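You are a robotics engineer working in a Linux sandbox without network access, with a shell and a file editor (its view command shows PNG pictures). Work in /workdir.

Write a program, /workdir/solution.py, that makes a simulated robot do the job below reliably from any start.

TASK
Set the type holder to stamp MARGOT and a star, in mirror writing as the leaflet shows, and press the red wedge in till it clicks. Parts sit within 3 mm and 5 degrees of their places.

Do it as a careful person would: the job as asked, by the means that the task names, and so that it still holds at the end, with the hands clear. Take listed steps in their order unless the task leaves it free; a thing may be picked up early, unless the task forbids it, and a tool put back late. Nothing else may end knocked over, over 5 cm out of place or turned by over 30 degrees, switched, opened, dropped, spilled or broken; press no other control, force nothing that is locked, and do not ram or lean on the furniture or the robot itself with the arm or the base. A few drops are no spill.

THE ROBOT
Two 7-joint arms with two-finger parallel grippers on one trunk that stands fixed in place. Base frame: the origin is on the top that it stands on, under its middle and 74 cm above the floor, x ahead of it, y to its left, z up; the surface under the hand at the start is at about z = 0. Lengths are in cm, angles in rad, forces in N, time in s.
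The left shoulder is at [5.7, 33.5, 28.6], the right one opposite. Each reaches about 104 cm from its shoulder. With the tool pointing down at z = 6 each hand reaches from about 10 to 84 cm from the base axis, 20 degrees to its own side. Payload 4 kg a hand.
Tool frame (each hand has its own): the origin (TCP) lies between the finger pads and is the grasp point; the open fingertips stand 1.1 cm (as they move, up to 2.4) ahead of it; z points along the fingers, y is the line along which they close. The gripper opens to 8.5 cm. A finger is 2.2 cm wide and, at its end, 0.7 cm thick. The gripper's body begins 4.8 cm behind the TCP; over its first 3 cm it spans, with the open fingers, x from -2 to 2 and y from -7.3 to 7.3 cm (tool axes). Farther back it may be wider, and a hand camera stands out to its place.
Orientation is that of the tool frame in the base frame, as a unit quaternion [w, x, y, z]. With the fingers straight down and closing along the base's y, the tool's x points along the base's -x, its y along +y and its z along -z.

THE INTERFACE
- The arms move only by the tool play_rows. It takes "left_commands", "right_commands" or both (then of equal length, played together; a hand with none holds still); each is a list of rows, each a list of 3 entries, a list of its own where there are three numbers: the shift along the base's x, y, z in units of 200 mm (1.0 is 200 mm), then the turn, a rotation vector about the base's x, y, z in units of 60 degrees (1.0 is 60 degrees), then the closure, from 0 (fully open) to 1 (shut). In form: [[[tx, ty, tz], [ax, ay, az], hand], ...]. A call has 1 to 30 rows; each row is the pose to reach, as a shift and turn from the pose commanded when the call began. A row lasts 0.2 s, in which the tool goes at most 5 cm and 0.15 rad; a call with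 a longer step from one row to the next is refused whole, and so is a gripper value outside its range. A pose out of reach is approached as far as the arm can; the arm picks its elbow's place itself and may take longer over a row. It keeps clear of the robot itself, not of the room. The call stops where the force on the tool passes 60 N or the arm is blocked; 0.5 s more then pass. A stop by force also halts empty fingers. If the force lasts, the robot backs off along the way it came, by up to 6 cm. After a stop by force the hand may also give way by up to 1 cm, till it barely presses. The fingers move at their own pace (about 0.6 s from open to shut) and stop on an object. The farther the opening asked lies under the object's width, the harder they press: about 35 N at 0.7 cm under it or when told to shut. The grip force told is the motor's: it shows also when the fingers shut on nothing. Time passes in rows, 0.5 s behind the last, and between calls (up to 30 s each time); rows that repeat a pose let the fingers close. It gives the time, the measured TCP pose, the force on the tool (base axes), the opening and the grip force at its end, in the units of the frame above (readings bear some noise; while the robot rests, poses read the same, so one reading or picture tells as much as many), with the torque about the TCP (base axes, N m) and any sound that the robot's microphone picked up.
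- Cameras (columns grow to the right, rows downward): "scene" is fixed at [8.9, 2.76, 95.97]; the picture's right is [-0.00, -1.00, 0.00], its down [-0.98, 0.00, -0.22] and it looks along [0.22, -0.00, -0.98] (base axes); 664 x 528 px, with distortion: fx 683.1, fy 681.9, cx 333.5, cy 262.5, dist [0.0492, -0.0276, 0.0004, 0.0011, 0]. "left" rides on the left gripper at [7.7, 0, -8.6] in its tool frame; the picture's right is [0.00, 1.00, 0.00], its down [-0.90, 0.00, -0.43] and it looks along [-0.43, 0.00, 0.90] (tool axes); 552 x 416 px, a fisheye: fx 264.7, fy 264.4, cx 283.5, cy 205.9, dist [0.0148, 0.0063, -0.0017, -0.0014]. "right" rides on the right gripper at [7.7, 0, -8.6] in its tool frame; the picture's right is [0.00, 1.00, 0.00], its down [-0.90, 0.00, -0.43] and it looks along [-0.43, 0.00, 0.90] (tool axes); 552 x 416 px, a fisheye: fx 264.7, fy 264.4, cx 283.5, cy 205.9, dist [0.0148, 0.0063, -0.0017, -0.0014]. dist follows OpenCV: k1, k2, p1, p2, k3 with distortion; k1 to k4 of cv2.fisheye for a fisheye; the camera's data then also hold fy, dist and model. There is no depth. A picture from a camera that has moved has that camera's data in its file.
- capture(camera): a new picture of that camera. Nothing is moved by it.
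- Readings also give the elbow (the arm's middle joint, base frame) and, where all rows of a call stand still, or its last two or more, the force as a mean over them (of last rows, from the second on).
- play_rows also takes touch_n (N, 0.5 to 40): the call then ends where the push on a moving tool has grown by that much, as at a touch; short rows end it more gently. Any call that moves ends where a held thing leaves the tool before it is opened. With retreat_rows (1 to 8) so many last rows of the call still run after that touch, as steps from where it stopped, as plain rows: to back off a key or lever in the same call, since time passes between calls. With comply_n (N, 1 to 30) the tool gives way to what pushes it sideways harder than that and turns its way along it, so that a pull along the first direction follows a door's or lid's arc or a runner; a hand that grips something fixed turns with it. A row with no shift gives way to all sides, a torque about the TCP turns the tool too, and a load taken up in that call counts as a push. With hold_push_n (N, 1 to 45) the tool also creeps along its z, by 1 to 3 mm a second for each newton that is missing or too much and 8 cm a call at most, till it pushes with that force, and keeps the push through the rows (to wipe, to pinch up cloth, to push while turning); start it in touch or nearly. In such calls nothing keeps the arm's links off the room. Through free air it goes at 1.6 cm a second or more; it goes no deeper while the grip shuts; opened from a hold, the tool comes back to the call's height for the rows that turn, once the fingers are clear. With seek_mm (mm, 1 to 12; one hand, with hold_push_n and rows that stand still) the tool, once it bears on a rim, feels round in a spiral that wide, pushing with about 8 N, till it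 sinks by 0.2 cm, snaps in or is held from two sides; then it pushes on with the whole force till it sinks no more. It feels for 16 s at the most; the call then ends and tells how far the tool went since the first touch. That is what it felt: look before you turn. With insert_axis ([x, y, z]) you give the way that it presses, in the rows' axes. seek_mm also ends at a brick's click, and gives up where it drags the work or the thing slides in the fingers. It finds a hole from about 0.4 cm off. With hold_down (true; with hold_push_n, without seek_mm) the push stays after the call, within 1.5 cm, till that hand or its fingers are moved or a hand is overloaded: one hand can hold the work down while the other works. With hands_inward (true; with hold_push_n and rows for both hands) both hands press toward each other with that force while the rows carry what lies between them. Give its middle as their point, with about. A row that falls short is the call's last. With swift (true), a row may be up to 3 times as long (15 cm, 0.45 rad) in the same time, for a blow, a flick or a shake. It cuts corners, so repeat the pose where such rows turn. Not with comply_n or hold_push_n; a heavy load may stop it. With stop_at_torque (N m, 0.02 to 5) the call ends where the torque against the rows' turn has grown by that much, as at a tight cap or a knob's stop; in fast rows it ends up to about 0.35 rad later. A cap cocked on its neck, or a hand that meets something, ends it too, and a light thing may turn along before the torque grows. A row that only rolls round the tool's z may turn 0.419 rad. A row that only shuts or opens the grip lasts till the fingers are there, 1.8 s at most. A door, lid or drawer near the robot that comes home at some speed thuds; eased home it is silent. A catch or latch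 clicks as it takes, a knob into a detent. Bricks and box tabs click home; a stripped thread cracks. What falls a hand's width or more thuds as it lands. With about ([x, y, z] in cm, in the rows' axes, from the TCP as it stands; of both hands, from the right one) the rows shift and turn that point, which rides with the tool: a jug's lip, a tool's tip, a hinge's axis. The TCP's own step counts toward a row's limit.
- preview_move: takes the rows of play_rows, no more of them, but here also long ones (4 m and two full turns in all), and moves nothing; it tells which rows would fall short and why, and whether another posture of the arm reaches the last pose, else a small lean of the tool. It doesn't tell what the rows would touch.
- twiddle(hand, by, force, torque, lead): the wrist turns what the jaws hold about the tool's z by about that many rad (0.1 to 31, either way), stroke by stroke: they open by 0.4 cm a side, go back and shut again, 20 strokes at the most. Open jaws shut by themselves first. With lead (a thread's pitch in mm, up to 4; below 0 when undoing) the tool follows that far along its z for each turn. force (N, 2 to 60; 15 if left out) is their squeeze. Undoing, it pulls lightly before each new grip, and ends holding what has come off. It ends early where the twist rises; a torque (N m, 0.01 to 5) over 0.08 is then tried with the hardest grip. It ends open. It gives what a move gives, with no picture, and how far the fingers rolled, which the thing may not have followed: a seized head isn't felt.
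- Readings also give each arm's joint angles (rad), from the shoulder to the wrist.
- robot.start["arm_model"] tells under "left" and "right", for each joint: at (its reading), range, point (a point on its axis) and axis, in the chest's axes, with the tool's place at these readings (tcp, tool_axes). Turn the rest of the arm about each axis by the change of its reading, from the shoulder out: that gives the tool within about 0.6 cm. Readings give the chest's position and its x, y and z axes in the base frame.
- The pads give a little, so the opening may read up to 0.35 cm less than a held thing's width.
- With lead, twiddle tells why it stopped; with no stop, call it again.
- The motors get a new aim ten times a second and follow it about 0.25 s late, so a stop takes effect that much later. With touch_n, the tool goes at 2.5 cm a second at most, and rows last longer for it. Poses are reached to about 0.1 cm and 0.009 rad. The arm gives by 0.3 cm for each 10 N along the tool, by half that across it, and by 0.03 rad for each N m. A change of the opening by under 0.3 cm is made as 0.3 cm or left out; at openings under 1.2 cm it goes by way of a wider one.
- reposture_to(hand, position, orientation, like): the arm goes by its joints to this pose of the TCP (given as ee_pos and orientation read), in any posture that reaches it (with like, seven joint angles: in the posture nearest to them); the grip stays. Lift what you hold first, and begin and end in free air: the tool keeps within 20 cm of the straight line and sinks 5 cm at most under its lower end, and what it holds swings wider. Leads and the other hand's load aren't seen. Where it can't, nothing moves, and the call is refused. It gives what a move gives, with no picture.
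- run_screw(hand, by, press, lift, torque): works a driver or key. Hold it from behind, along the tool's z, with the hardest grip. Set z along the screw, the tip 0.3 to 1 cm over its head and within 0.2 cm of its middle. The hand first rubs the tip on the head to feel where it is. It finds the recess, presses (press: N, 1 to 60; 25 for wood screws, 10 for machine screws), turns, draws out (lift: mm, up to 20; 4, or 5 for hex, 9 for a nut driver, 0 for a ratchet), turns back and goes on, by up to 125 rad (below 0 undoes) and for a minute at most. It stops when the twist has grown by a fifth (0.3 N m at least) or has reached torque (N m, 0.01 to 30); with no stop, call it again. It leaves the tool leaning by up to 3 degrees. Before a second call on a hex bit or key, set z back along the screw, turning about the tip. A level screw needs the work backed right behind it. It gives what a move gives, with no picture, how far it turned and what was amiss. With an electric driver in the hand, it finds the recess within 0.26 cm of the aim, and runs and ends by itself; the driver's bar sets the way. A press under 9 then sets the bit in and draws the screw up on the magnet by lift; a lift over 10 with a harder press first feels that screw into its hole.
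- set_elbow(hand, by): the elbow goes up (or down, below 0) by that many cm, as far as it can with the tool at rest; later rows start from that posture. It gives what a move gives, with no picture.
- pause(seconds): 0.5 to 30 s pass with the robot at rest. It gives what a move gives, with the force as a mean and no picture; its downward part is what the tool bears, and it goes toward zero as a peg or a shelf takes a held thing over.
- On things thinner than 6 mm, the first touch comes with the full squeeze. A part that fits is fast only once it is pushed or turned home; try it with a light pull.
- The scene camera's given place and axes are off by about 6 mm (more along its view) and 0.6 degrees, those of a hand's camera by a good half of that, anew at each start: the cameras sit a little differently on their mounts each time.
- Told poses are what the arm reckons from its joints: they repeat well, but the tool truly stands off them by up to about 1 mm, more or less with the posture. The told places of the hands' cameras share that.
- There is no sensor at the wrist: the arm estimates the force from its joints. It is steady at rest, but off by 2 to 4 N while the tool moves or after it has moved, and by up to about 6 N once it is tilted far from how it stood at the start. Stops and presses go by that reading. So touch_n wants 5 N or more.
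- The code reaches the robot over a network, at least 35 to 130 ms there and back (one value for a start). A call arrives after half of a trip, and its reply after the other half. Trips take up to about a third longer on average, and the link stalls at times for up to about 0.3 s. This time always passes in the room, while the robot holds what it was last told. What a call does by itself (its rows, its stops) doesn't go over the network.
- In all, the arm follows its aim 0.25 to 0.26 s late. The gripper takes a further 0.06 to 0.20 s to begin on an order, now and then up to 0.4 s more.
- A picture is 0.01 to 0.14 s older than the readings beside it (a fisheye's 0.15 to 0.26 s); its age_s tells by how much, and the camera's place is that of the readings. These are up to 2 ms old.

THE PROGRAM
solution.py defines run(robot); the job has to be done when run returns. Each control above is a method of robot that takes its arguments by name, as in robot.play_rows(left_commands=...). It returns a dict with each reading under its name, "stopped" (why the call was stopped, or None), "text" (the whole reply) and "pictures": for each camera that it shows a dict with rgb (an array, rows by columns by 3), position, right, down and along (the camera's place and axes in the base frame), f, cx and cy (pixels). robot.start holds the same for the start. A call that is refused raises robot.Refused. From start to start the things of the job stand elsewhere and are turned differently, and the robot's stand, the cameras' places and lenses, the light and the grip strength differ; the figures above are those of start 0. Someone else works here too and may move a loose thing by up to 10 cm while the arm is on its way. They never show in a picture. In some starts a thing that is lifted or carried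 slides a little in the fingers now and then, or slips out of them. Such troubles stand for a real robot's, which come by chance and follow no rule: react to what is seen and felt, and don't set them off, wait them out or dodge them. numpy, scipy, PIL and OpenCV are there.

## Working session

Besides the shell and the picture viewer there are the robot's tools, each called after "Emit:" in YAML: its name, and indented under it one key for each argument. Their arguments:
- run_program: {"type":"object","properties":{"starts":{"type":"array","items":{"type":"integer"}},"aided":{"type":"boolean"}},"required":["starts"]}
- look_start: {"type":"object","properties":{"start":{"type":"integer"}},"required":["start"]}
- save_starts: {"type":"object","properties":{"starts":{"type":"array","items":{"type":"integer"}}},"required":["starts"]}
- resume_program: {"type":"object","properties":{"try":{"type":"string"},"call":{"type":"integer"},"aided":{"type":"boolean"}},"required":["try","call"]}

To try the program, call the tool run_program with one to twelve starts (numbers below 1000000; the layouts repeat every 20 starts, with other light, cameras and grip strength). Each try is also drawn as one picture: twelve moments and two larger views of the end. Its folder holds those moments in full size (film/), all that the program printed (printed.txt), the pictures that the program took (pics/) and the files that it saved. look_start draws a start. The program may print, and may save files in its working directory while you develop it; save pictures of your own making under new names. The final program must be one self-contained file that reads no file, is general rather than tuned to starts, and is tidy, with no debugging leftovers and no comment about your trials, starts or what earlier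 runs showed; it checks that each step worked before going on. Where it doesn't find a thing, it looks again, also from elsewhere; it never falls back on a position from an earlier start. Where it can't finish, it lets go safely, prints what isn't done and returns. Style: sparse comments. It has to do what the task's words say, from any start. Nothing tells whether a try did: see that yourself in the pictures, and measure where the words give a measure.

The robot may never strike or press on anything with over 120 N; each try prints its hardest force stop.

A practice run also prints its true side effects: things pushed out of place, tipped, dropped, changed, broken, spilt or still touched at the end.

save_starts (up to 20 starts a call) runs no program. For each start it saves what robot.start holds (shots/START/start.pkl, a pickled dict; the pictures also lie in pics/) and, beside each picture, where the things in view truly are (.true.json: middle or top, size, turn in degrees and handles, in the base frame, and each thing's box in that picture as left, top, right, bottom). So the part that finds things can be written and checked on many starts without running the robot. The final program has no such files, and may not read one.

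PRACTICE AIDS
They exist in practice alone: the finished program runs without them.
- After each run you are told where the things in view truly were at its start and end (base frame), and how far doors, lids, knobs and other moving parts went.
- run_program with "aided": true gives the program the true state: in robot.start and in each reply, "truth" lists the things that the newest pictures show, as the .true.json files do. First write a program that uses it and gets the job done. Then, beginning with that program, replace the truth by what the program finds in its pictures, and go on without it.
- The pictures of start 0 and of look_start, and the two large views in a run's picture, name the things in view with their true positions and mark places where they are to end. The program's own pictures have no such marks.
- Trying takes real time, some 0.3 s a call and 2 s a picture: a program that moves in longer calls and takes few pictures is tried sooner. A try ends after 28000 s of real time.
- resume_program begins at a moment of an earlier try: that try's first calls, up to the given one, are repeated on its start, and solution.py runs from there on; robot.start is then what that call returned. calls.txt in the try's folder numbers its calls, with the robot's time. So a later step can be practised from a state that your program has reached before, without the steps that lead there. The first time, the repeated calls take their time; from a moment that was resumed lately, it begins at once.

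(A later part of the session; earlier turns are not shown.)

Emit:
run_program:
  starts: [100,101,102,103,104,105,106,107,108,109,111,114]
  aided: true

```text
start 100: the program ran to its end; ended at 315 s after 200 calls; force stops 0; side effects: none; picture: runs/014_start100/film.png
truly, at the start (base frame, cm): type holder middle [35.7, 6.5, 1.0], turned -92.0 degrees; blank spacer middle [47.5, 7.2, 1.1], turned 35.0 degrees; star type middle [29.0, 6.4, 1.3], turned 105.0 degrees; letter t type middle [33.4, 32.3, 1.3], turned 26.0 degrees; letter o type middle [31.9, -11.0, 1.3], turned 98.0 degrees; letter g type middle [23.1, -1.0, 1.3], turned 24.0 degrees; letter r type middle [41.6, 15.0, 1.3], turned 49.0 degrees; letter a type middle [16.0, -0.5, 1.3], turned 78.0 degrees; letter m type middle [44.6, 2.0, 1.3], turned -56.0 degrees; blank spacer middle [41.0, 6.5, 1.1], turned -163.0 degrees; locking wedge middle [28.0, -26.5, 0.7], turned -51.0 degrees; letter l type middle [43.0, -15.5, 1.3], turned -90.0 degrees; name stamp leaflet middle [60.4, 0.5, 13.3], turned -90.0 degrees; letter k type middle [26.0, 26.5, 1.3], turned -90.0 degrees; brown leather ring middle [43.0, 47.9, 0.5], turned -90.0 degrees; cream leather ring middle [35.5, 47.9, 0.5], turned -90.0 degrees
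truly, at the end (base frame, cm): type holder middle [35.7, 6.5, 1.0], turned -92.0 degrees; blank spacer middle [35.3, -5.2, 1.9], turned 88.0 degrees; star type middle [35.7, 7.6, 2.1], turned -92.0 degrees; letter t type middle [35.7, 5.7, 2.1], turned -92.0 degrees; letter o type middle [35.6, 4.0, 2.1], turned 88.0 degrees; letter g type middle [35.5, 2.1, 2.1], turned -92.0 degrees; letter r type middle [35.5, 0.4, 2.1], turned -92.0 degrees; letter a type middle [35.4, -1.3, 2.1], turned -92.0 degrees; letter m type middle [35.4, -3.4, 2.1], turned -92.0 degrees; blank spacer middle [35.8, 9.3, 1.9], turned -92.0 degrees; locking wedge middle [35.2, -6.7, 1.9], turned 88.0 degrees; letter k type middle [26.0, 26.5, 1.3], turned -90.0 degrees; brown leather ring middle [28.0, 47.9, 0.5], turned -90.0 degrees
h spacer d[0.01 0.04 0.  ] yaw 35.0 tilt 0 
  238s [151-155] p29 grab left spacer@[47.51  7.24  1.1 ]/-144 r6.74 [46.99  6.86  3.72] -> None  
  240s [157-157] p30 track_holder . -> True  holder err [-0.06  0.01] 0.2 
  240s [157-157] p30 measure_held left . spacer [0.65 0.   2.62] -> ([0.58 0.11 2.61] [0. 0. 0.])  
  247s [157-160] p30 lower_into left [35.2  -6.36  4.51] 0.70 -> 0.02  
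  251s [163-164] p31 in_place left 8 -> True  holder err [-0.14  0.01] 0.2 M(13.25, 0.05, 2.1)0/0 spacer(15.06, 0.01, 1.9)-180/0 
  254s [165-166] p32 inspect left wedge@[ 28.02 -26.31   0.7 ]/126 lying r4.00 -> .  truth wedge d[0.02 0.19 0.  ] yaw -51.0 tilt 90 
  254s [164-166] p32 study wedge@[ 28.08 -26.37   0.7 ]/-51 lying r4.00 -> None  truth wedge d[0.08 0.13 0.  ] yaw -51.0 tilt 90 
  254s [166-166] p32 choose wedge@[ 28.08 -26.37   0.7 ]/-51 lying r4.00 9 -> (left [ 27.06 -25.1    2.84] [-2.14 -0.    1.63] [ 28.08 -26.37   1.1 ])  
  265s [168-169] p33 inspect left wedge@[ 28.17 -26.37   0.7 ]/-51 lying r4.00 -> .  truth wedge d[0.17 0.13 0.  ] yaw -51.0 tilt 90 
  271s [169-173] p33 grab left wedge@[ 28.17 -26.37   0.7 ]/-49 lying r4.00 [ 27.15 -25.1    2.84] -> None  
  282s [173-178] p33 put_down left [ 28.08 -26.37   1.1 ] -> None  
  286s [179-180] p34 inspect left wedge@[ 28.24 -26.24   1.1 ]/40 r4.21 -> .  truth wedge d[0.14 0.16 0.  ] yaw 40.0 tilt 0 
  286s [178-180] p34 study wedge@[ 28.24 -26.24   1.1 ]/40 r4.21 -> None  truth wedge d[0.14 0.16 0.  ] yaw 40.0 tilt 0 
  286s [180-180] p34 choose wedge@[ 28.24 -26.24   1.1 ]/40 r4.21 9 -> (left [ 28.24 -26.24   3.72] [0.   0.   2.62] None)  
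  291s [181-182] p35 inspect left wedge@[ 28.2  -26.25   1.1 ]/41 r4.21 -> .  truth wedge d[0.1  0.15 0.  ] yaw 40.0 tilt 0 
  296s [182-186] p35 grab left wedge@[ 28.2  -26.25   1.1 ]/-139 r4.21 [ 28.2  -26.25   3.72] -> None  
  298s [188-188] p36 track_holder . -> True  holder err [-0.1  -0.01] 0.2 
  298s [188-188] p36 measure_held left . wedge [0.   0.   2.62] -> ([ 0.01 -0.07  2.85] [0. 0. 0.])  
  303s [188-191] p36 lower_into left [35.23 -6.53  4.75] 0.70 -> 0.75  
      [195] play_rows left stop=None heard=snap at [35.24, -6.44, 4.52] F [-2.3, 5.5, 18.8] open 2.81 
  309s [191-196] p36 press left -> None  
  311s [198-199] p37 in_place left 9 -> True  holder err [-0.05  0.01] 0.1 spacer(15.06, 0.01, 1.9)-180/0 wedge(16.56, -0.04, 1.9)-180/0 
The row is set and the wedge has clicked.
  315s [199-200] p37 park left -> None  
clock 315 calls 200 pics 37 real 687

start 101: the program ran to its end; ended at 343 s after 220 calls; force stops 0; side effects: none; picture: runs/014_start101/film.png
truly, at the start (base frame, cm): type holder middle [32.9, -1.5, 1.0], turned 82.0 degrees; blank spacer middle [47.3, 15.2, 1.1], turned -74.0 degrees; star type middle [46.8, -24.5, 1.3], turned -160.0 degrees; letter t type middle [41.4, -3.9, 1.3], turned -78.0 degrees; letter o type middle [24.9, 7.2, 1.3], turned -33.0 degrees; letter g type middle [38.3, 25.8, 1.3], turned 21.0 degrees; letter r type middle [38.0, 32.7, 1.3], turned 160.0 degrees; letter a type middle [20.5, 8.9, 1.3], turned 27.0 degrees; letter m type middle [18.5, 18.8, 1.3], turned 30.0 degrees; blank spacer middle [39.0, -29.7, 1.1], turned 56.0 degrees; locking wedge middle [18.7, -14.6, 0.7], turned 121.0 degrees; letter l type middle [43.0, -15.5, 1.3], turned -90.0 degrees; name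 stamp leaflet middle [60.4, 0.5, 13.3], turned -90.0 degrees; letter k type middle [26.0, 26.5, 1.3], turned -90.0 degrees; brown leather ring middle [43.0, 47.9, 0.5], turned -90.0 degrees; cream leather ring middle [35.5, 47.9, 0.5], turned -90.0 degrees
truly, at the end (base frame, cm): type holder middle [32.9, -1.6, 1.0], turned 82.0 degrees; blank spacer middle [32.5, -4.4, 1.9], turned -98.0 degrees; star type middle [32.8, -2.7, 2.1], turned 82.0 degrees; letter t type middle [33.0, -0.9, 2.1], turned 82.0 degrees; letter o type middle [33.2, 0.8, 2.1], turned -98.0 degrees; letter g type middle [33.5, 2.7, 2.1], turned 82.0 degrees; letter r type middle [33.7, 4.4, 2.1], turned 82.0 degrees; letter a type middle [34.0, 6.1, 2.1], turned 82.0 degrees; letter m type middle [34.2, 8.2, 2.1], turned 82.0 degrees; blank spacer middle [34.5, 9.9, 1.9], turned 82.0 degrees; locking wedge middle [34.7, 11.4, 1.9], turned 83.0 degrees; letter k type middle [26.0, 26.5, 1.3], turned -90.0 degrees; brown leather ring middle [28.0, 47.9, 0.5], turned -90.0 degrees
260s [162-169] p31 lower_into right [34.65 10.95  4.05] 0.70 -> 0.46  
  265s [172-173] p32 in_place right 8 -> True  holder err [0.03 0.01] -0.0 M(13.24, 0.08, 2.1)0/0 spacer(14.96, 0.02, 1.9)0/0 
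  268s [174-175] p33 inspect right wedge@[ 18.8  -14.63   0.7 ]/122 lying r4.45 -> .  truth wedge d[ 0.1  -0.03  0.  ] yaw 121.0 tilt 90 
  268s [173-175] p33 study wedge@[ 18.82 -14.65   0.7 ]/-57 lying r4.45 -> None  truth wedge d[ 0.12 -0.05  0.  ] yaw 121.0 tilt 90 
  268s [175-175] p33 choose wedge@[ 18.82 -14.65   0.7 ]/-57 lying r4.45 9 -> (right [ 17.94 -13.27   2.84] [-2.14 -0.    1.63] [ 18.82 -14.65   1.1 ])  
  272s [176-177] p34 inspect right wedge@[ 18.83 -14.63   0.7 ]/-60 lying r4.45 -> .  truth wedge d[ 0.13 -0.03  0.  ] yaw 121.0 tilt 90 
  278s [177-181] p34 grab right wedge@[ 18.83 -14.63   0.7 ]/-69 lying r4.45 [ 18.   -13.23   2.84] -> None  
  291s [181-187] p34 put_down right [ 18.82 -14.65   1.1 ] -> None  
  295s [188-189] p35 inspect right wedge@[ 18.92 -14.64   1.1 ]/167 r4.24 -> .  truth wedge d[0.12 0.06 0.  ] yaw -12.0 tilt 180 
  295s [187-189] p35 study wedge@[ 18.92 -14.64   1.1 ]/167 r4.24 -> None  truth wedge d[0.12 0.06 0.  ] yaw -12.0 tilt 180 
  295s [189-189] p35 choose wedge@[ 18.92 -14.64   1.1 ]/167 r4.24 9 -> (left [ 18.92 -14.64   3.72] [0.   0.   2.62] None)  
      [191] reposture_to right stop=None heard=None at [26.99, -36.96, 44.0] F [-0.9, -0.1, 0.8] open 3.35 
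  302s [189-192] p35 park right -> None  
  306s [193-194] p36 inspect left wedge@[ 19.01 -14.77   1.1 ]/168 r4.24 -> .  truth wedge d[ 0.21 -0.07  0.  ] yaw -12.0 tilt 180 
  312s [194-198] p36 grab left wedge@[ 19.01 -14.77   1.1 ]/-12 r4.24 [ 19.01 -14.77   3.72] -> None  
  315s [200-200] p37 track_holder . -> True  holder err [-0.1  -0.18] 0.2 
  315s [200-200] p37 measure_held left . wedge [0.   0.   2.62] -> ([-0.33  0.11  2.96] [0. 0. 0.])  
  320s [200-203] p37 lower_into left [34.76 11.65  4.86] 0.70 -> 0.87  
  323s [206-206] p38 track_holder . -> True  holder err [-0.06 -0.2 ] 0.3 
  323s [206-206] p38 measure_held left . wedge [0.   0.   2.62] -> ([-0.17  0.1   2.83] [0. 0. 0.])  
  331s [206-211] p38 lower_into left [34.75 11.53  4.73] 0.70 -> -0.21  
  337s [211-216] p38 press left -> None  
  340s [218-219] p39 in_place left 9 -> True  holder err [-0.05 -0.17] 0.2 spacer(14.96, 0.02, 1.9)0/0 wedge(16.47, 0.03, 1.9)1/180 
The row is set and the wedge has clicked.
  343s [219-220] p39 park left -> None  
clock 343 calls 220 pics 39 real 719

start 102: the program ran to its end; ended at 335 s after 154 calls; force stops 0; side effects: none; picture: runs/014_start102/film.png
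truly, at the start (base frame, cm): type holder middle [35.0, 5.8, 1.0], turned -90.0 degrees; blank spacer middle [36.4, 31.5, 1.1], turned 104.0 degrees; star type middle [23.4, -17.9, 1.3], turned 55.0 degrees; letter t type middle [26.9, -9.2, 1.3], turned -95.0 degrees; letter o type middle [29.5, 5.8, 1.3], turned -34.0 degrees; letter g type middle [26.3, 14.7, 1.3], turned -52.0 degrees; letter r type middle [42.8, 2.9, 1.3], turned -147.0 degrees; letter a type middle [20.9, -3.1, 1.3], turned -142.0 degrees; letter m type middle [42.1, 15.9, 1.3], turned -151.0 degrees; blank spacer middle [25.2, -28.8, 1.1], turned 75.0 degrees; locking wedge middle [26.3, -2.6, 0.7], turned 86.0 degrees; letter l type middle [43.0, -15.5, 1.3], turned -90.0 degrees; name stamp leaflet middle [59.4, -1.4, 13.3], turned -89.0 degrees; letter k type middle [26.0, 26.5, 1.3], turned -90.0 degrees; brown leather ring middle [43.0, 47.9, 0.5], turned -90.0 degrees; cream leather ring middle [35.5, 47.9, 0.5], turned -90.0 degrees
truly, at the end (base frame, cm): type holder middle [35.0, 5.8, 1.0], turned -90.0 degrees; blank spacer middle [35.0, 8.5, 1.9], turned 90.0 degrees; star type middle [35.0, 6.8, 2.1], turned -90.0 degrees; letter t type middle [29.4, -6.6, 0.7], turned -3.0 degrees; letter o type middle [29.5, 5.8, 1.3], turned -34.0 degrees; letter g type middle [26.3, 14.7, 1.3], turned -52.0 degrees; letter r type middle [42.8, 2.9, 1.3], turned -147.0 degrees; letter a type middle [20.9, -3.1, 1.3], turned -142.0 degrees; letter m type middle [42.1, 15.9, 1.3], turned -151.0 degrees; blank spacer middle [25.2, -28.8, 1.1], turned 75.0 degrees; locking wedge middle [26.3, -2.6, 0.7], turned 86.0 degrees; letter k type middle [26.0, 26.5, 1.3], turned -90.0 degrees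; brown leather ring middle [28.0, 47.9, 0.5], turned -90.0 degrees
wedge L spacer spacer missing {'T'} cpu 18.6
T: the T is not to be found
  217s [102-102] p31 free_hand -> None  
      [103] reposture_to right stop=None heard=None at [26.98, -36.96, 43.98] F [2.7, -0.9, 0.0] open 3.35 
  224s [102-104] p31 park right -> None  
      [105] reposture_to left stop=None heard=None at [18.66, 25.38, 25.4] F [1.7, -1.6, -1.3] open 3.4 
  228s [102-107] p32 look_from [11 26] 34 -> .  
  231s [107-108] p32 park left -> None  
      [109] reposture_to right stop=None heard=None at [18.64, -27.94, 25.37] F [0.3, 0.3, 1.6] open 3.35 
  235s [107-111] p33 look_from [ 11 -28] 34 -> .  
  240s [111-113] p34 look_from [42 26] 34 -> .  
      [114] reposture_to right stop=None heard=None at [10.97, -17.65, 25.39] F [2.0, -0.5, 1.2] open 3.35 
  247s [113-116] p35 look_from [ 11 -10] 34 -> .  
  250s [116-118] p36 look_from [ 42 -28] 34 -> .  
  253s [118-119] p36 park right -> None  
      [120] reposture_to left stop=None heard=None at [18.68, 9.4, 25.42] F [0.8, -1.3, -1.5] open 3.4 
  263s [118-122] p37 look_from [11 10] 34 -> .  
      [123] reposture_to left stop=None heard=None at [49.67, -10.61, 25.38] F [-0.6, -1.4, -2.5] open 3.4 
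  270s [122-125] p38 look_from [ 42 -10] 34 -> .  
  270s [125-125] p38 look_from [ 11 -46] 34 -> None  
  273s [125-127] p39 look_from [26 26] 34 -> .  
  285s [127-129] p39 park left -> None  
  287s [127-131] p40 look_from [ 26 -28] 34 -> .  
  291s [131-133] p41 look_from [42 10] 34 -> .  
  291s [133-133] p41 look_from [ 26 -46] 34 -> None  
  294s [133-135] p42 look_from [ 26 -10] 25 -> .  
  297s [135-137] p43 look_from [26 10] 25 -> .  
  300s [137-139] p44 look_from [26 26] 25 -> .  
  307s [139-141] p45 look_from [ 42 -28] 25 -> .  
  307s [141-141] p45 look_from [ 11 -28] 25 -> None  
  311s [141-143] p46 look_from [42 26] 25 -> .  
  311s [143-143] p46 look_from [11 26] 25 -> None  
  315s [143-145] p47 look_from [ 11 -10] 25 -> .  
  318s [145-147] p48 look_from [ 42 -10] 25 -> .  
  322s [147-149] p49 look_from [11 10] 25 -> .  
  326s [149-151] p50 look_from [ 26 -28] 25 -> .  
  330s [151-153] p51 look_from [42 10] 25 -> .  
  330s [153-153] p51 look_from [ 11 -46] 25 -> None  
  330s [102-153] p51 search . -> None  G K M A O R wedge L spacer spacer missing {'T'} cpu 18.6
T: the T is not to be found
  330s [153-153] p51 free_hand -> None  
Not done: T, O, G, R, A, M, spacer, wedge (the T could not be set).
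  335s [153-154] p51 park right -> None  
clock 335 calls 154 pics 51 real 635

start 103: the program ran to its end; ended at 632 s after 318 calls; force stops 0; side effects: none; picture: runs/014_start103/film.png
truly, at the start (base frame, cm): type holder middle [29.8, -7.8, 1.0], turned 82.0 degrees; blank spacer middle [25.1, 10.1, 1.1], turned -178.0 degrees; star type middle [26.5, -31.6, 1.3], turned -61.0 degrees; letter t type middle [53.7, 12.9, 1.3], turned -35.0 degrees; letter o type middle [21.4, -21.0, 1.3], turned -167.0 degrees; letter g type middle [17.3, 8.4, 1.3], turned 146.0 degrees; letter r type middle [15.1, -15.0, 1.3], turned -68.0 degrees; letter a type middle [46.3, -43.5, 1.3], turned 40.0 degrees; letter m type middle [41.2, 23.7, 1.3], turned 168.0 degrees; blank spacer middle [23.2, -5.1, 1.1], turned -154.0 degrees; locking wedge middle [17.3, -30.6, 0.7], turned 53.0 degrees; name stamp leaflet middle [57.5, -13.2, 13.3], turned -88.0 degrees; letter l type middle [43.0, -25.5, 1.3], turned -90.0 degrees; letter k type middle [26.0, 16.5, 1.3], turned -90.0 degrees
truly, at the end (base frame, cm): type holder middle [29.7, -9.0, 1.0], turned 82.0 degrees; blank spacer middle [31.4, 3.6, 1.4], turned 82.0 degrees; star type middle [29.5, -10.1, 2.1], turned 82.0 degrees; letter t type middle [29.7, -8.3, 2.1], turned 82.0 degrees; letter o type middle [30.0, -6.5, 2.1], turned -98.0 degrees; letter g type middle [30.3, -4.7, 2.1], turned 82.0 degrees; letter r type middle [30.5, -3.0, 2.1], turned 82.0 degrees; letter a type middle [30.7, -1.3, 2.1], turned 82.0 degrees; letter m type middle [31.0, 0.8, 2.1], turned 82.0 degrees; blank spacer middle [29.3, -11.7, 1.9], turned -98.0 degrees; locking wedge middle [20.0, -24.1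, 0.7], turned 144.0 degrees
yaw 144.0 tilt 90 
  579s [295-297] p70 study wedge@[ 20.   -24.07   0.7 ]/143 lying r4.47 -> None  truth wedge d[0.   0.03 0.  ] yaw 144.0 tilt 90 
  579s [297-297] p70 choose wedge@[ 20.   -24.07   0.7 ]/143 lying r4.47 9 -> (right [ 21.31 -25.04   2.84] [2.14 0.   1.63] [ 20.   -24.07   1.1 ])  
  583s [298-299] p71 inspect right wedge@[ 20.   -24.07   0.7 ]/143 lying r4.47 -> None  truth wedge d[0.   0.03 0.  ] yaw 144.0 tilt 90 
  589s [299-301] p72 look_from [ 20.   -24.07   0.7 ] 27 -> .  
  589s [299-301] p72 search . -> None  K L spacer spacer wedge missing set() 
  594s [302-303] p73 inspect right wedge@[ 19.99 -24.01   0.7 ]/144 lying r4.48 -> .  truth wedge d[-0.01  0.09  0.  ] yaw 144.0 tilt 90 
  594s [301-303] p73 study wedge@[ 19.99 -24.01   0.7 ]/144 lying r4.48 -> None  truth wedge d[-0.01  0.09  0.  ] yaw 144.0 tilt 90 
  594s [303-303] p73 choose wedge@[ 19.99 -24.01   0.7 ]/144 lying r4.48 9 -> (right [ 21.31 -24.97   2.84] [2.14 0.   1.63] [ 19.99 -24.01   1.1 ])  
  599s [304-305] p74 inspect right wedge@[ 19.99 -24.01   0.7 ]/144 lying r4.48 -> None  truth wedge d[-0.01  0.09  0.  ] yaw 144.0 tilt 90 
  605s [305-307] p75 look_from [ 19.99 -24.01   0.7 ] 27 -> .  
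  605s [305-307] p75 search . -> None  K L spacer spacer wedge missing set() 
  610s [308-309] p76 inspect right wedge@[ 20.   -24.05   0.7 ]/144 lying r4.24 -> .  truth wedge d[-0.    0.05  0.  ] yaw 144.0 tilt 90 
  610s [307-309] p76 study wedge@[ 20.   -24.05   0.7 ]/144 lying r4.24 -> None  truth wedge d[-0.    0.05  0.  ] yaw 144.0 tilt 90 
  610s [309-309] p76 choose wedge@[ 20.   -24.05   0.7 ]/144 lying r4.24 9 -> (right [ 21.31 -25.02   2.84] [ 2.14 -0.    1.63] [ 20.   -24.05   1.1 ])  
  614s [310-311] p77 inspect right wedge@[ 20.   -24.05   0.7 ]/144 lying r4.24 -> None  truth wedge d[-0.    0.05  0.  ] yaw 144.0 tilt 90 
  621s [311-313] p78 look_from [ 20.   -24.05   0.7 ] 27 -> .  
  621s [311-313] p78 search . -> None  K L spacer spacer wedge missing set() 
  626s [314-315] p79 inspect right wedge@[ 19.93 -24.05   0.7 ]/144 lying r4.63 -> .  truth wedge d[-0.07  0.05  0.  ] yaw 144.0 tilt 90 
  626s [313-315] p79 study wedge@[ 19.93 -24.05   0.7 ]/144 lying r4.63 -> None  truth wedge d[-0.07  0.05  0.  ] yaw 144.0 tilt 90 
Not done: wedge (the wedge could not be set).
      [317] reposture_to right stop=None heard=None at [27.05, -37.04, 44.04] F [-0.2, -0.6, -1.6] open 3.45 
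  632s [315-318] p79 park right -> None  
clock 632 calls 318 pics 79 real 1115

start 104: the program ran to its end; ended at 761 s after 413 calls; force stops 0; side effects: none; picture: runs/014_start104/film.png
truly, at the start (base frame, cm): type holder middle [23.0, -16.9, 1.0], turned 97.0 degrees; blank spacer middle [34.2, -4.8, 1.1], turned -162.0 degrees; star type middle [26.7, -39.1, 1.3], turned -163.0 degrees; letter t type middle [5.0, -12.9, 1.3], turned -83.0 degrees; letter o type middle [17.4, -50.2, 1.3], turned -75.0 degrees; letter g type middle [19.0, 20.0, 1.3], turned -166.0 degrees; letter r type middle [12.0, -3.9, 1.3], turned -177.0 degrees; letter a type middle [16.9, -39.3, 1.3], turned -179.0 degrees; letter m type middle [44.1, 3.8, 1.3], turned -125.0 degrees; blank spacer middle [22.5, 2.0, 1.1], turned 8.0 degrees; locking wedge middle [4.1, -21.9, 0.7], turned 53.0 degrees; letter l type middle [33.0, -30.5, 1.3], turned -90.0 degrees; name stamp leaflet middle [48.6, -26.6, 13.3], turned -88.0 degrees; letter k type middle [16.0, 11.5, 1.3], turned -90.0 degrees; brown leather ring middle [33.0, 32.9, 0.5], turned -90.0 degrees; cream leather ring middle [25.5, 32.9, 0.5], turned -90.0 degrees
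truly, at the end (base frame, cm): type holder middle [23.0, -16.9, 1.0], turned 96.0 degrees; blank spacer middle [21.7, -5.3, 1.9], turned -84.0 degrees; star type middle [23.2, -18.0, 2.1], turned 96.0 degrees; letter t type middle [23.0, -16.2, 2.1], turned 96.0 degrees; letter o type middle [22.7, -14.5, 2.1], turned 96.0 degrees; letter g type middle [22.5, -12.6, 2.1], turned 96.0 degrees; letter r type middle [22.3, -10.9, 2.1], turned 96.0 degrees; letter a type middle [22.2, -9.2, 2.1], turned 96.0 degrees; letter m type middle [21.9, -7.1, 2.1], turned 96.0 degrees; blank spacer middle [23.3, -19.7, 1.9], turned -84.0 degrees; locking wedge middle [21.5, -3.9, 1.9], turned -84.0 degrees; name stamp leaflet middle [49.8, -25.7, 13.3], turned -85.0 degrees; black leather ring middle [25.5, 39.7, 0.5], turned -90.0 degrees; letter l type middle [33.0, -30.5, 1.3], turned -90.0 degrees; cream leather ring middle [25.5, 32.9, 0.5], turned -90.0 degrees; black leather ring middle [33.0, 39.7, 0.5], turned -90.0 degrees
1  2.69] [0. 0. 0.])  
  685s [358-361] p76 lower_into left [21.42 -3.85  4.59] 0.70 -> 0.98  
  687s [364-364] p77 track_holder . -> True  holder err [0.11 0.16] -0.5 
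  687s [364-364] p77 measure_held left . wedge [0.   0.   2.62] -> ([-0.09  0.05  2.72] [0. 0. 0.])  
  692s [364-367] p77 lower_into left [21.39 -3.83  4.62] 0.70 -> 0.96  
  695s [370-370] p78 track_holder . -> True  holder err [0.08 0.14] -0.5 
  695s [370-370] p78 measure_held left . wedge [0.   0.   2.62] -> ([-0.08  0.03  2.69] [0. 0. 0.])  
  700s [370-373] p78 lower_into left [21.47 -3.84  4.59] 0.70 -> 1.00  
  702s [376-376] p79 track_holder . -> True  holder err [0.13 0.15] -0.5 
  702s [376-376] p79 measure_held left . wedge [0.   0.   2.62] -> ([-0.09  0.05  2.67] [0. 0. 0.])  
  708s [376-379] p79 lower_into left [21.36 -3.94  4.57] 0.70 -> 1.09  
  710s [382-382] p80 track_holder . -> True  holder err [0.1  0.15] -0.4 
  710s [382-382] p80 measure_held left . wedge [0.   0.   2.62] -> ([-0.09  0.06  2.65] [0. 0. 0.])  
  716s [382-385] p80 lower_into left [21.53 -3.94  4.55] 0.70 -> 1.05  
wedge: the wedge does not go into the holder
  725s [386-392] p80 put_down left [ 28.71 -12.15   1.1 ] -> None  
  725s [386-392] p80 free_hand -> None  
  728s [393-394] p81 inspect left wedge@[ 28.49 -12.19   1.1 ]/54 r4.75 -> .  truth wedge d[-0.21  0.11  0.  ] yaw 54.0 tilt 0 
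  728s [392-394] p81 study wedge@[ 28.49 -12.19   1.1 ]/54 r4.75 -> None  truth wedge d[-0.21  0.11  0.  ] yaw 54.0 tilt 0 
  728s [394-394] p81 choose wedge@[ 28.49 -12.19   1.1 ]/54 r4.75 9 -> (left [ 28.49 -12.19   3.72] [0.   0.   2.62] None)  
  733s [395-396] p82 inspect left wedge@[ 28.61 -12.2    1.1 ]/53 r4.75 -> .  truth wedge d[-0.09  0.1   0.  ] yaw 54.0 tilt 0 
  739s [396-400] p82 grab left wedge@[ 28.61 -12.2    1.1 ]/-127 r4.75 [ 28.61 -12.2    3.72] -> None  
  744s [402-402] p83 track_holder . -> True  holder err [0.11 0.25] -1.0 
  744s [402-402] p83 measure_held left . wedge [-0.   -0.    2.62] -> ([-0.32  0.06  2.71] [0. 0. 0.])  
  752s [402-407] p83 lower_into left [21.51 -4.04  4.61] 0.70 -> 0.08  
      [408] play_rows left stop=None heard=snap at [21.47, -3.98, 4.5] F [-2.8, 3.5, 20.2] open 2.8 
  755s [407-409] p83 press left -> None  
  758s [411-412] p84 in_place left 9 -> True  holder err [0.05 0.11] 0.4 spacer(15.02, 0.08, 1.9)-180/0 wedge(16.44, 0.13, 1.9)-180/0 
The row is set and the wedge has clicked.
  762s [412-413] p84 park left -> None  
clock 762 calls 413 pics 84 real 1344

start 105: the program ran to its end; ended at 182 s after 97 calls; force stops 0; side effects: none; picture: runs/014_start105/film.png
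truly, at the start (base frame, cm): type holder middle [30.0, -4.2, 1.0], turned -90.0 degrees; blank spacer middle [38.8, -6.8, 1.1], turned -145.0 degrees; star type middle [30.8, -36.3, 1.3], turned 77.0 degrees; letter t type middle [19.2, 0.1, 1.3], turned 119.0 degrees; letter o type middle [24.0, -1.1, 1.3], turned -113.0 degrees; letter g type middle [17.7, -7.0, 1.3], turned 157.0 degrees; letter r type middle [38.8, 5.6, 1.3], turned 72.0 degrees; letter a type middle [13.2, -24.5, 1.3], turned 12.0 degrees; letter m type middle [29.7, 21.3, 1.3], turned -107.0 degrees; blank spacer middle [6.2, -14.4, 1.1], turned 140.0 degrees; locking wedge middle [35.5, -17.8, 0.7], turned 8.0 degrees; name stamp leaflet middle [55.5, -5.9, 13.3], turned -88.0 degrees; letter l type middle [38.0, -25.5, 1.3], turned -90.0 degrees; letter k type middle [21.0, 16.5, 1.3], turned -90.0 degrees; brown leather ring middle [38.0, 37.9, 0.5], turned -90.0 degrees; cream leather ring middle [30.5, 37.9, 0.5], turned -90.0 degrees
truly, at the end (base frame, cm): type holder middle [30.0, -4.2, 1.0], turned -90.0 degrees; blank spacer middle [30.0, -1.5, 1.9], turned -90.0 degrees; star type middle [30.8, -36.3, 1.3], turned 77.0 degrees; letter t type middle [19.2, 0.1, 1.3], turned 119.0 degrees; letter o type middle [24.0, -1.1, 1.3], turned -113.0 degrees; letter g type middle [17.7, -7.0, 1.3], turned 157.0 degrees; letter r type middle [38.8, 5.6, 1.3], turned 72.0 degrees; letter a type middle [13.2, -24.5, 1.3], turned 12.0 degrees; letter m type middle [29.7, 21.3, 1.3], turned -107.0 degrees; blank spacer middle [6.2, -14.4, 1.1], turned 140.0 degrees; locking wedge middle [35.5, -17.8, 0.7], turned 8.0 degrees; cream leather ring middle [30.5, 37.9, 0.5], turned -90.0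 degrees; brown leather ring middle [23.0, 37.9, 0.5], turned -90.0 degrees; black leather ring middle [30.5, 44.7, 0.5], turned -90.0 degrees; brown leather ring middle [23.0, 44.7, 0.5], turned -90.0 degrees; brown leather ring middle [38.0, 37.9, 0.5], turned -90.0 degrees
-78] p28 inspect right star@[ 30.75 -36.31   1.25]/77 r0.99 -> .  truth star d[-0.05 -0.01 -0.05] yaw 77.0 tilt 0 
  147s [78-78] p28 choose star@[ 30.75 -36.31   1.25]/77 r0.99 1 -> (right [ 30.78 -36.16   3.72] [0.15 0.   2.47] None)  
  151s [79-80] p29 inspect right star@[ 30.77 -36.33   1.25]/77 r1.00 -> .  truth star d[-0.03 -0.03 -0.05] yaw 77.0 tilt 0 
  151s [80-80] p29 choose star@[ 30.77 -36.33   1.25]/77 r1.00 1 -> (right [ 30.81 -36.18   3.72] [0.15 0.   2.47] None)  
  154s [81-82] p30 inspect right star@[ 30.76 -36.35   1.25]/77 r0.99 -> .  truth star d[-0.04 -0.05 -0.05] yaw 77.0 tilt 0 
  154s [82-82] p30 choose star@[ 30.76 -36.35   1.25]/77 r0.99 1 -> (right [ 30.79 -36.2    3.72] [0.15 0.   2.47] None)  
  158s [83-84] p31 inspect right star@[ 30.76 -36.35   1.25]/77 r0.99 -> .  truth star d[-0.04 -0.05 -0.05] yaw 77.0 tilt 0 
  158s [84-84] p31 choose star@[ 30.76 -36.35   1.25]/77 r0.99 1 -> (right [ 30.8  -36.2    3.72] [0.15 0.   2.47] None)  
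  161s [85-86] p32 inspect right star@[ 30.77 -36.32   1.25]/77 r1.00 -> .  truth star d[-0.03 -0.02 -0.05] yaw 77.0 tilt 0 
  161s [86-86] p32 choose star@[ 30.77 -36.32   1.25]/77 r1.00 1 -> (right [ 30.8  -36.17   3.72] [0.15 0.   2.47] None)  
  165s [87-88] p33 inspect right star@[ 30.77 -36.33   1.25]/77 r0.99 -> .  truth star d[-0.03 -0.03 -0.05] yaw 77.0 tilt 0 
  165s [88-88] p33 choose star@[ 30.77 -36.33   1.25]/77 r0.99 1 -> (right [ 30.81 -36.18   3.72] [0.15 0.   2.47] None)  
  168s [89-90] p34 inspect right star@[ 30.76 -36.32   1.25]/77 r0.99 -> .  truth star d[-0.04 -0.02 -0.05] yaw 77.0 tilt 0 
  168s [90-90] p34 choose star@[ 30.76 -36.32   1.25]/77 r0.99 1 -> (right [ 30.8  -36.18   3.72] [0.15 0.   2.47] None)  
  172s [91-92] p35 inspect right star@[ 30.76 -36.31   1.25]/78 r0.99 -> .  truth star d[-0.04 -0.01 -0.05] yaw 77.0 tilt 0 
  172s [92-92] p35 choose star@[ 30.76 -36.31   1.25]/78 r0.99 1 -> (right [ 30.79 -36.17   3.72] [0.15 0.   2.47] None)  
  176s [93-94] p36 inspect right star@[ 30.75 -36.31   1.25]/76 r0.99 -> .  truth star d[-0.05 -0.01 -0.05] yaw 77.0 tilt 0 
  176s [94-94] p36 choose star@[ 30.75 -36.31   1.25]/76 r0.99 1 -> (right [ 30.79 -36.16   3.72] [0.15 0.   2.47] None)  
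  179s [95-96] p37 inspect right star@[ 30.78 -36.34   1.25]/77 r1.00 -> .  truth star d[-0.02 -0.04 -0.05] yaw 77.0 tilt 0 
Not done: star, T, O, G, R, A, M, spacer, wedge (the star could not be set).
  182s [96-97] p37 park right -> None  
clock 182 calls 97 pics 37 real 348

start 106: the program ran to its end; ended at 489 s after 279 calls; force stops 0; side effects: none; picture: runs/014_start106/film.png
truly, at the start (base frame, cm): type holder middle [19.0, -10.9, 1.0], turned 4.0 degrees; blank spacer middle [19.1, 4.2, 1.1], turned -130.0 degrees; star type middle [18.3, -33.4, 1.3], turned -5.0 degrees; letter t type middle [25.4, 6.0, 1.3], turned -8.0 degrees; letter o type middle [10.0, -4.8, 1.3], turned -53.0 degrees; letter g type middle [16.4, -0.7, 1.3], turned 74.0 degrees; letter r type middle [15.8, 11.2, 1.3], turned 107.0 degrees; letter a type middle [28.5, -19.2, 1.3], turned 52.0 degrees; letter m type middle [24.1, -2.3, 1.3], turned -93.0 degrees; blank spacer middle [9.9, -22.0, 1.1], turned -21.0 degrees; locking wedge middle [23.6, 11.4, 0.7], turned -33.0 degrees; name stamp leaflet middle [45.8, -9.5, 13.3], turned -92.0 degrees; letter l type middle [28.0, -25.5, 1.3], turned -90.0 degrees
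truly, at the end (base frame, cm): type holder middle [18.5, -10.9, 1.0], turned 4.0 degrees; blank spacer middle [15.7, -11.1, 1.9], turned -176.0 degrees; star type middle [17.4, -11.0, 2.1], turned 4.0 degrees; letter t type middle [19.3, -10.8, 2.1], turned 4.0 degrees; letter o type middle [21.0, -10.7, 2.1], turned 4.0 degrees; letter g type middle [22.9, -10.6, 2.1], turned 4.0 degrees; letter r type middle [24.6, -10.5, 2.1], turned 4.0 degrees; letter a type middle [26.3, -10.4, 2.1], turned 4.0 degrees; letter m type middle [28.4, -10.2, 2.1], turned 4.0 degrees; blank spacer middle [30.1, -10.0, 1.9], turned 4.0 degrees; locking wedge middle [31.6, -9.9, 1.9], turned 4.0 degrees; brown leather ring middle [28.0, 37.9, 0.5], turned -90.0 degrees; cream leather ring middle [20.5, 37.9, 0.5], turned -90.0 degrees; black leather ring middle [28.0, 44.7, 0.5], turned -90.0 degrees; letter l type middle [28.0, -25.5, 1.3], turned -90.0 degrees; black leather ring middle [20.5, 44.7, 0.5], turned -90.0 degrees
.0 tilt 90 
  395s [229-231] p40 study wedge@[23.56 11.4   0.7 ]/-33 lying r4.18 -> None  truth wedge d[-0.04 -0.    0.  ] yaw -33.0 tilt 90 
  395s [231-231] p40 choose wedge@[23.56 11.4   0.7 ]/-33 lying r4.18 9 -> (left [23.56 11.4   2.61] [-1.91  0.    0.  ] [23.56 11.4   0.7 ])  
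  401s [232-233] p41 inspect left wedge@[23.6  11.46  0.7 ]/-32 lying r4.18 -> .  truth wedge d[-0.    0.06  0.  ] yaw -33.0 tilt 90 
  407s [233-237] p41 grab left wedge@[23.6  11.46  0.7 ]/-32 lying r4.18 [23.6  11.46  2.61] -> None  
  422s [237-243] p41 put_down left [23.56 11.4   0.7 ] -> None  
  427s [244-245] p42 inspect left wedge@[23.6  11.44  0.7 ]/13 lying r4.42 -> .  truth wedge d[0.   0.14 0.  ] yaw 13.0 tilt 90 
  427s [243-245] p42 study wedge@[23.6  11.44  0.7 ]/13 lying r4.42 -> None  truth wedge d[0.   0.14 0.  ] yaw 13.0 tilt 90 
  427s [245-245] p42 choose wedge@[23.6  11.44  0.7 ]/13 lying r4.42 9 -> (left [22.02 11.07  2.84] [2.14 0.   1.63] [23.6  11.44  1.1 ])  
  432s [246-247] p43 inspect left wedge@[23.67 11.39  0.7 ]/14 lying r4.42 -> .  truth wedge d[0.07 0.09 0.  ] yaw 13.0 tilt 90 
  437s [247-251] p43 grab left wedge@[23.67 11.39  0.7 ]/14 lying r4.42 [22.09 11.    2.84] -> None  
  450s [251-257] p43 put_down left [23.6  11.44  1.1 ] -> None  
  459s [259-260] p44 inspect left wedge@[23.76 11.41  1.1 ]/102 r4.08 -> .  truth wedge d[0.16 0.11 0.  ] yaw -79.0 tilt 0 
  459s [257-260] p44 study wedge@[23.77 11.41  1.1 ]/102 r4.08 -> None  truth wedge d[0.17 0.11 0.  ] yaw -79.0 tilt 0 
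  459s [260-260] p44 choose wedge@[23.77 11.41  1.1 ]/102 r4.08 9 -> (left [23.77 11.41  3.72] [0.   0.   2.62] None)  
  463s [261-262] p45 inspect left wedge@[23.64 11.42  1.1 ]/101 r4.08 -> .  truth wedge d[0.04 0.12 0.  ] yaw -79.0 tilt 0 
  469s [262-266] p45 grab left wedge@[23.64 11.42  1.1 ]/-79 r4.08 [23.64 11.42  3.72] -> None  
  472s [268-268] p46 track_holder . -> True  holder err [0.08 0.01] 0.3 
  472s [268-268] p46 measure_held left . wedge [0.   0.   2.62] -> ([0.22 0.04 2.48] [0. 0. 0.])  
  480s [268-273] p46 lower_into left [31.47 -9.85  4.38] 0.70 -> 0.22  
      [274] play_rows left stop=None heard=snap at [31.53, -9.89, 4.47] F [-1.0, 3.7, 18.0] open 2.8 
  483s [273-275] p46 press left -> None  
  485s [277-278] p47 in_place left 9 -> True  holder err [0.14 0.03] 0.3 spacer(14.98, 0.09, 1.9)0/0 wedge(16.49, 0.08, 1.9)0/0 
The row is set and the wedge has clicked.
  489s [278-279] p47 park left -> None  
clock 489 calls 279 pics 47 real 920

start 107: the program ran to its end; ended at 468 s after 310 calls; force stops 0; side effects: none; picture: runs/014_start107/film.png
truly, at the start (base frame, cm): type holder middle [35.2, -1.8, 1.0], turned -151.0 degrees; blank spacer middle [41.1, 19.1, 1.1], turned 105.0 degrees; star type middle [34.2, -16.1, 1.3], turned -121.0 degrees; letter t type middle [22.6, 20.2, 1.3], turned -31.0 degrees; letter o type middle [16.5, 5.4, 1.3], turned 161.0 degrees; letter g type middle [35.1, 17.5, 1.3], turned -83.0 degrees; letter r type middle [28.0, 17.9, 1.3], turned -148.0 degrees; letter a type middle [23.0, -20.2, 1.3], turned 102.0 degrees; letter m type middle [47.0, 16.9, 1.3], turned 155.0 degrees; blank spacer middle [39.2, -24.9, 1.1], turned -58.0 degrees; locking wedge middle [36.4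, -31.6, 0.7], turned 138.0 degrees; letter l type middle [43.0, -15.5, 1.3], turned -90.0 degrees; name stamp leaflet middle [61.2, -1.0, 13.3], turned -91.0 degrees; letter k type middle [26.0, 26.5, 1.3], turned -90.0 degrees; brown leather ring middle [43.0, 47.9, 0.5], turned -90.0 degrees; cream leather ring middle [35.5, 47.9, 0.5], turned -90.0 degrees
truly, at the end (base frame, cm): type holder middle [35.2, -1.9, 1.0], turned -151.0 degrees; blank spacer middle [37.7, -0.5, 1.9], turned 29.0 degrees; star type middle [36.2, -1.4, 2.1], turned -151.0 degrees; letter t type middle [26.6, -6.7, 2.1], turned 29.0 degrees; letter o type middle [28.1, -5.8, 2.1], turned 29.0 degrees; letter g type middle [29.8, -4.9, 2.1], turned 29.0 degrees; letter r type middle [31.3, -4.0, 2.1], turned 29.0 degrees; letter a type middle [32.9, -3.2, 2.1], turned 29.0 degrees; letter m type middle [41.2, 18.2, 1.3], turned 154.0 degrees; blank spacer middle [39.2, -24.9, 1.1], turned -58.0 degrees; locking wedge middle [36.4, -31.6, 0.7], turned 138.0 degrees; letter k type middle [26.0, 26.5, 1.3], turned -90.0 degrees; brown leather ring middle [28.0, 47.9, 0.5], turned -90.0 degrees
True  holder err [17.22 -0.03] -179.9 
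  372s [246-246] p40 measure_held left . M [0.1  0.   2.47] -> ([0.17 0.09 2.47] [-0.73 -0.    0.  ])  
  376s [246-249] p40 lower_into left [35.37 -1.94  4.52] 0.70 -> 2.44  
M: the M does not go into the holder
  387s [250-255] p40 put_down left [41.   18.09  1.25] -> None  
  387s [250-255] p40 free_hand -> None  
  387s [255-255] p40 choose M@[41.   18.09  1.25]/154 r0.99 7 -> (left [40.91 18.14  3.72] [0.1  0.   2.47] None)  
  393s [256-257] p41 inspect left M@[41.1  18.2   1.25]/154 r0.99 -> .  truth M d[-0.    0.   -0.05] yaw 154.0 tilt 0 
  399s [257-261] p41 grab left M@[41.1  18.2   1.25]/154 r0.99 [41.01 18.25  3.72] -> None  
  403s [263-263] p42 track_holder . -> True  holder err [17.16  0.01] -179.8 
  403s [263-263] p42 measure_held left . M [0.1  0.   2.47] -> ([-0.2  -0.03  2.47] [-0.77  0.    0.  ])  
  410s [263-268] p42 lower_into left [35.49 -1.73  4.52] 0.70 -> 2.50  
  411s [271-271] p43 track_holder . -> True  holder err [17.23 -0.02] -180.0 
  411s [271-271] p43 measure_held left . M [0.1  0.   2.47] -> ([-0.23 -0.05  2.47] [-0.77  0.    0.  ])  
  420s [271-278] p43 lower_into left [35.47 -1.77  4.52] 0.70 -> 2.51  
  422s [281-281] p44 track_holder . -> True  holder err [17.19 -0.02] -180.0 
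  422s [281-281] p44 measure_held left . M [0.1  0.   2.47] -> ([-0.2  -0.05  2.47] [-0.77  0.    0.  ])  
  426s [281-284] p44 lower_into left [35.46 -1.73  4.52] 0.70 -> 2.47  
  428s [287-287] p45 track_holder . -> True  holder err [17.21 -0.02] -180.0 
  428s [287-287] p45 measure_held left . M [0.1  0.   2.47] -> ([-0.22 -0.05  2.47] [-0.77  0.    0.  ])  
  433s [287-290] p45 lower_into left [35.49 -1.81  4.52] 0.70 -> 2.45  
  435s [293-293] p46 track_holder . -> True  holder err [17.22 -0.02] 179.9 
  435s [293-293] p46 measure_held left . M [0.1  0.   2.47] -> ([-0.24 -0.02  2.47] [-0.77  0.    0.  ])  
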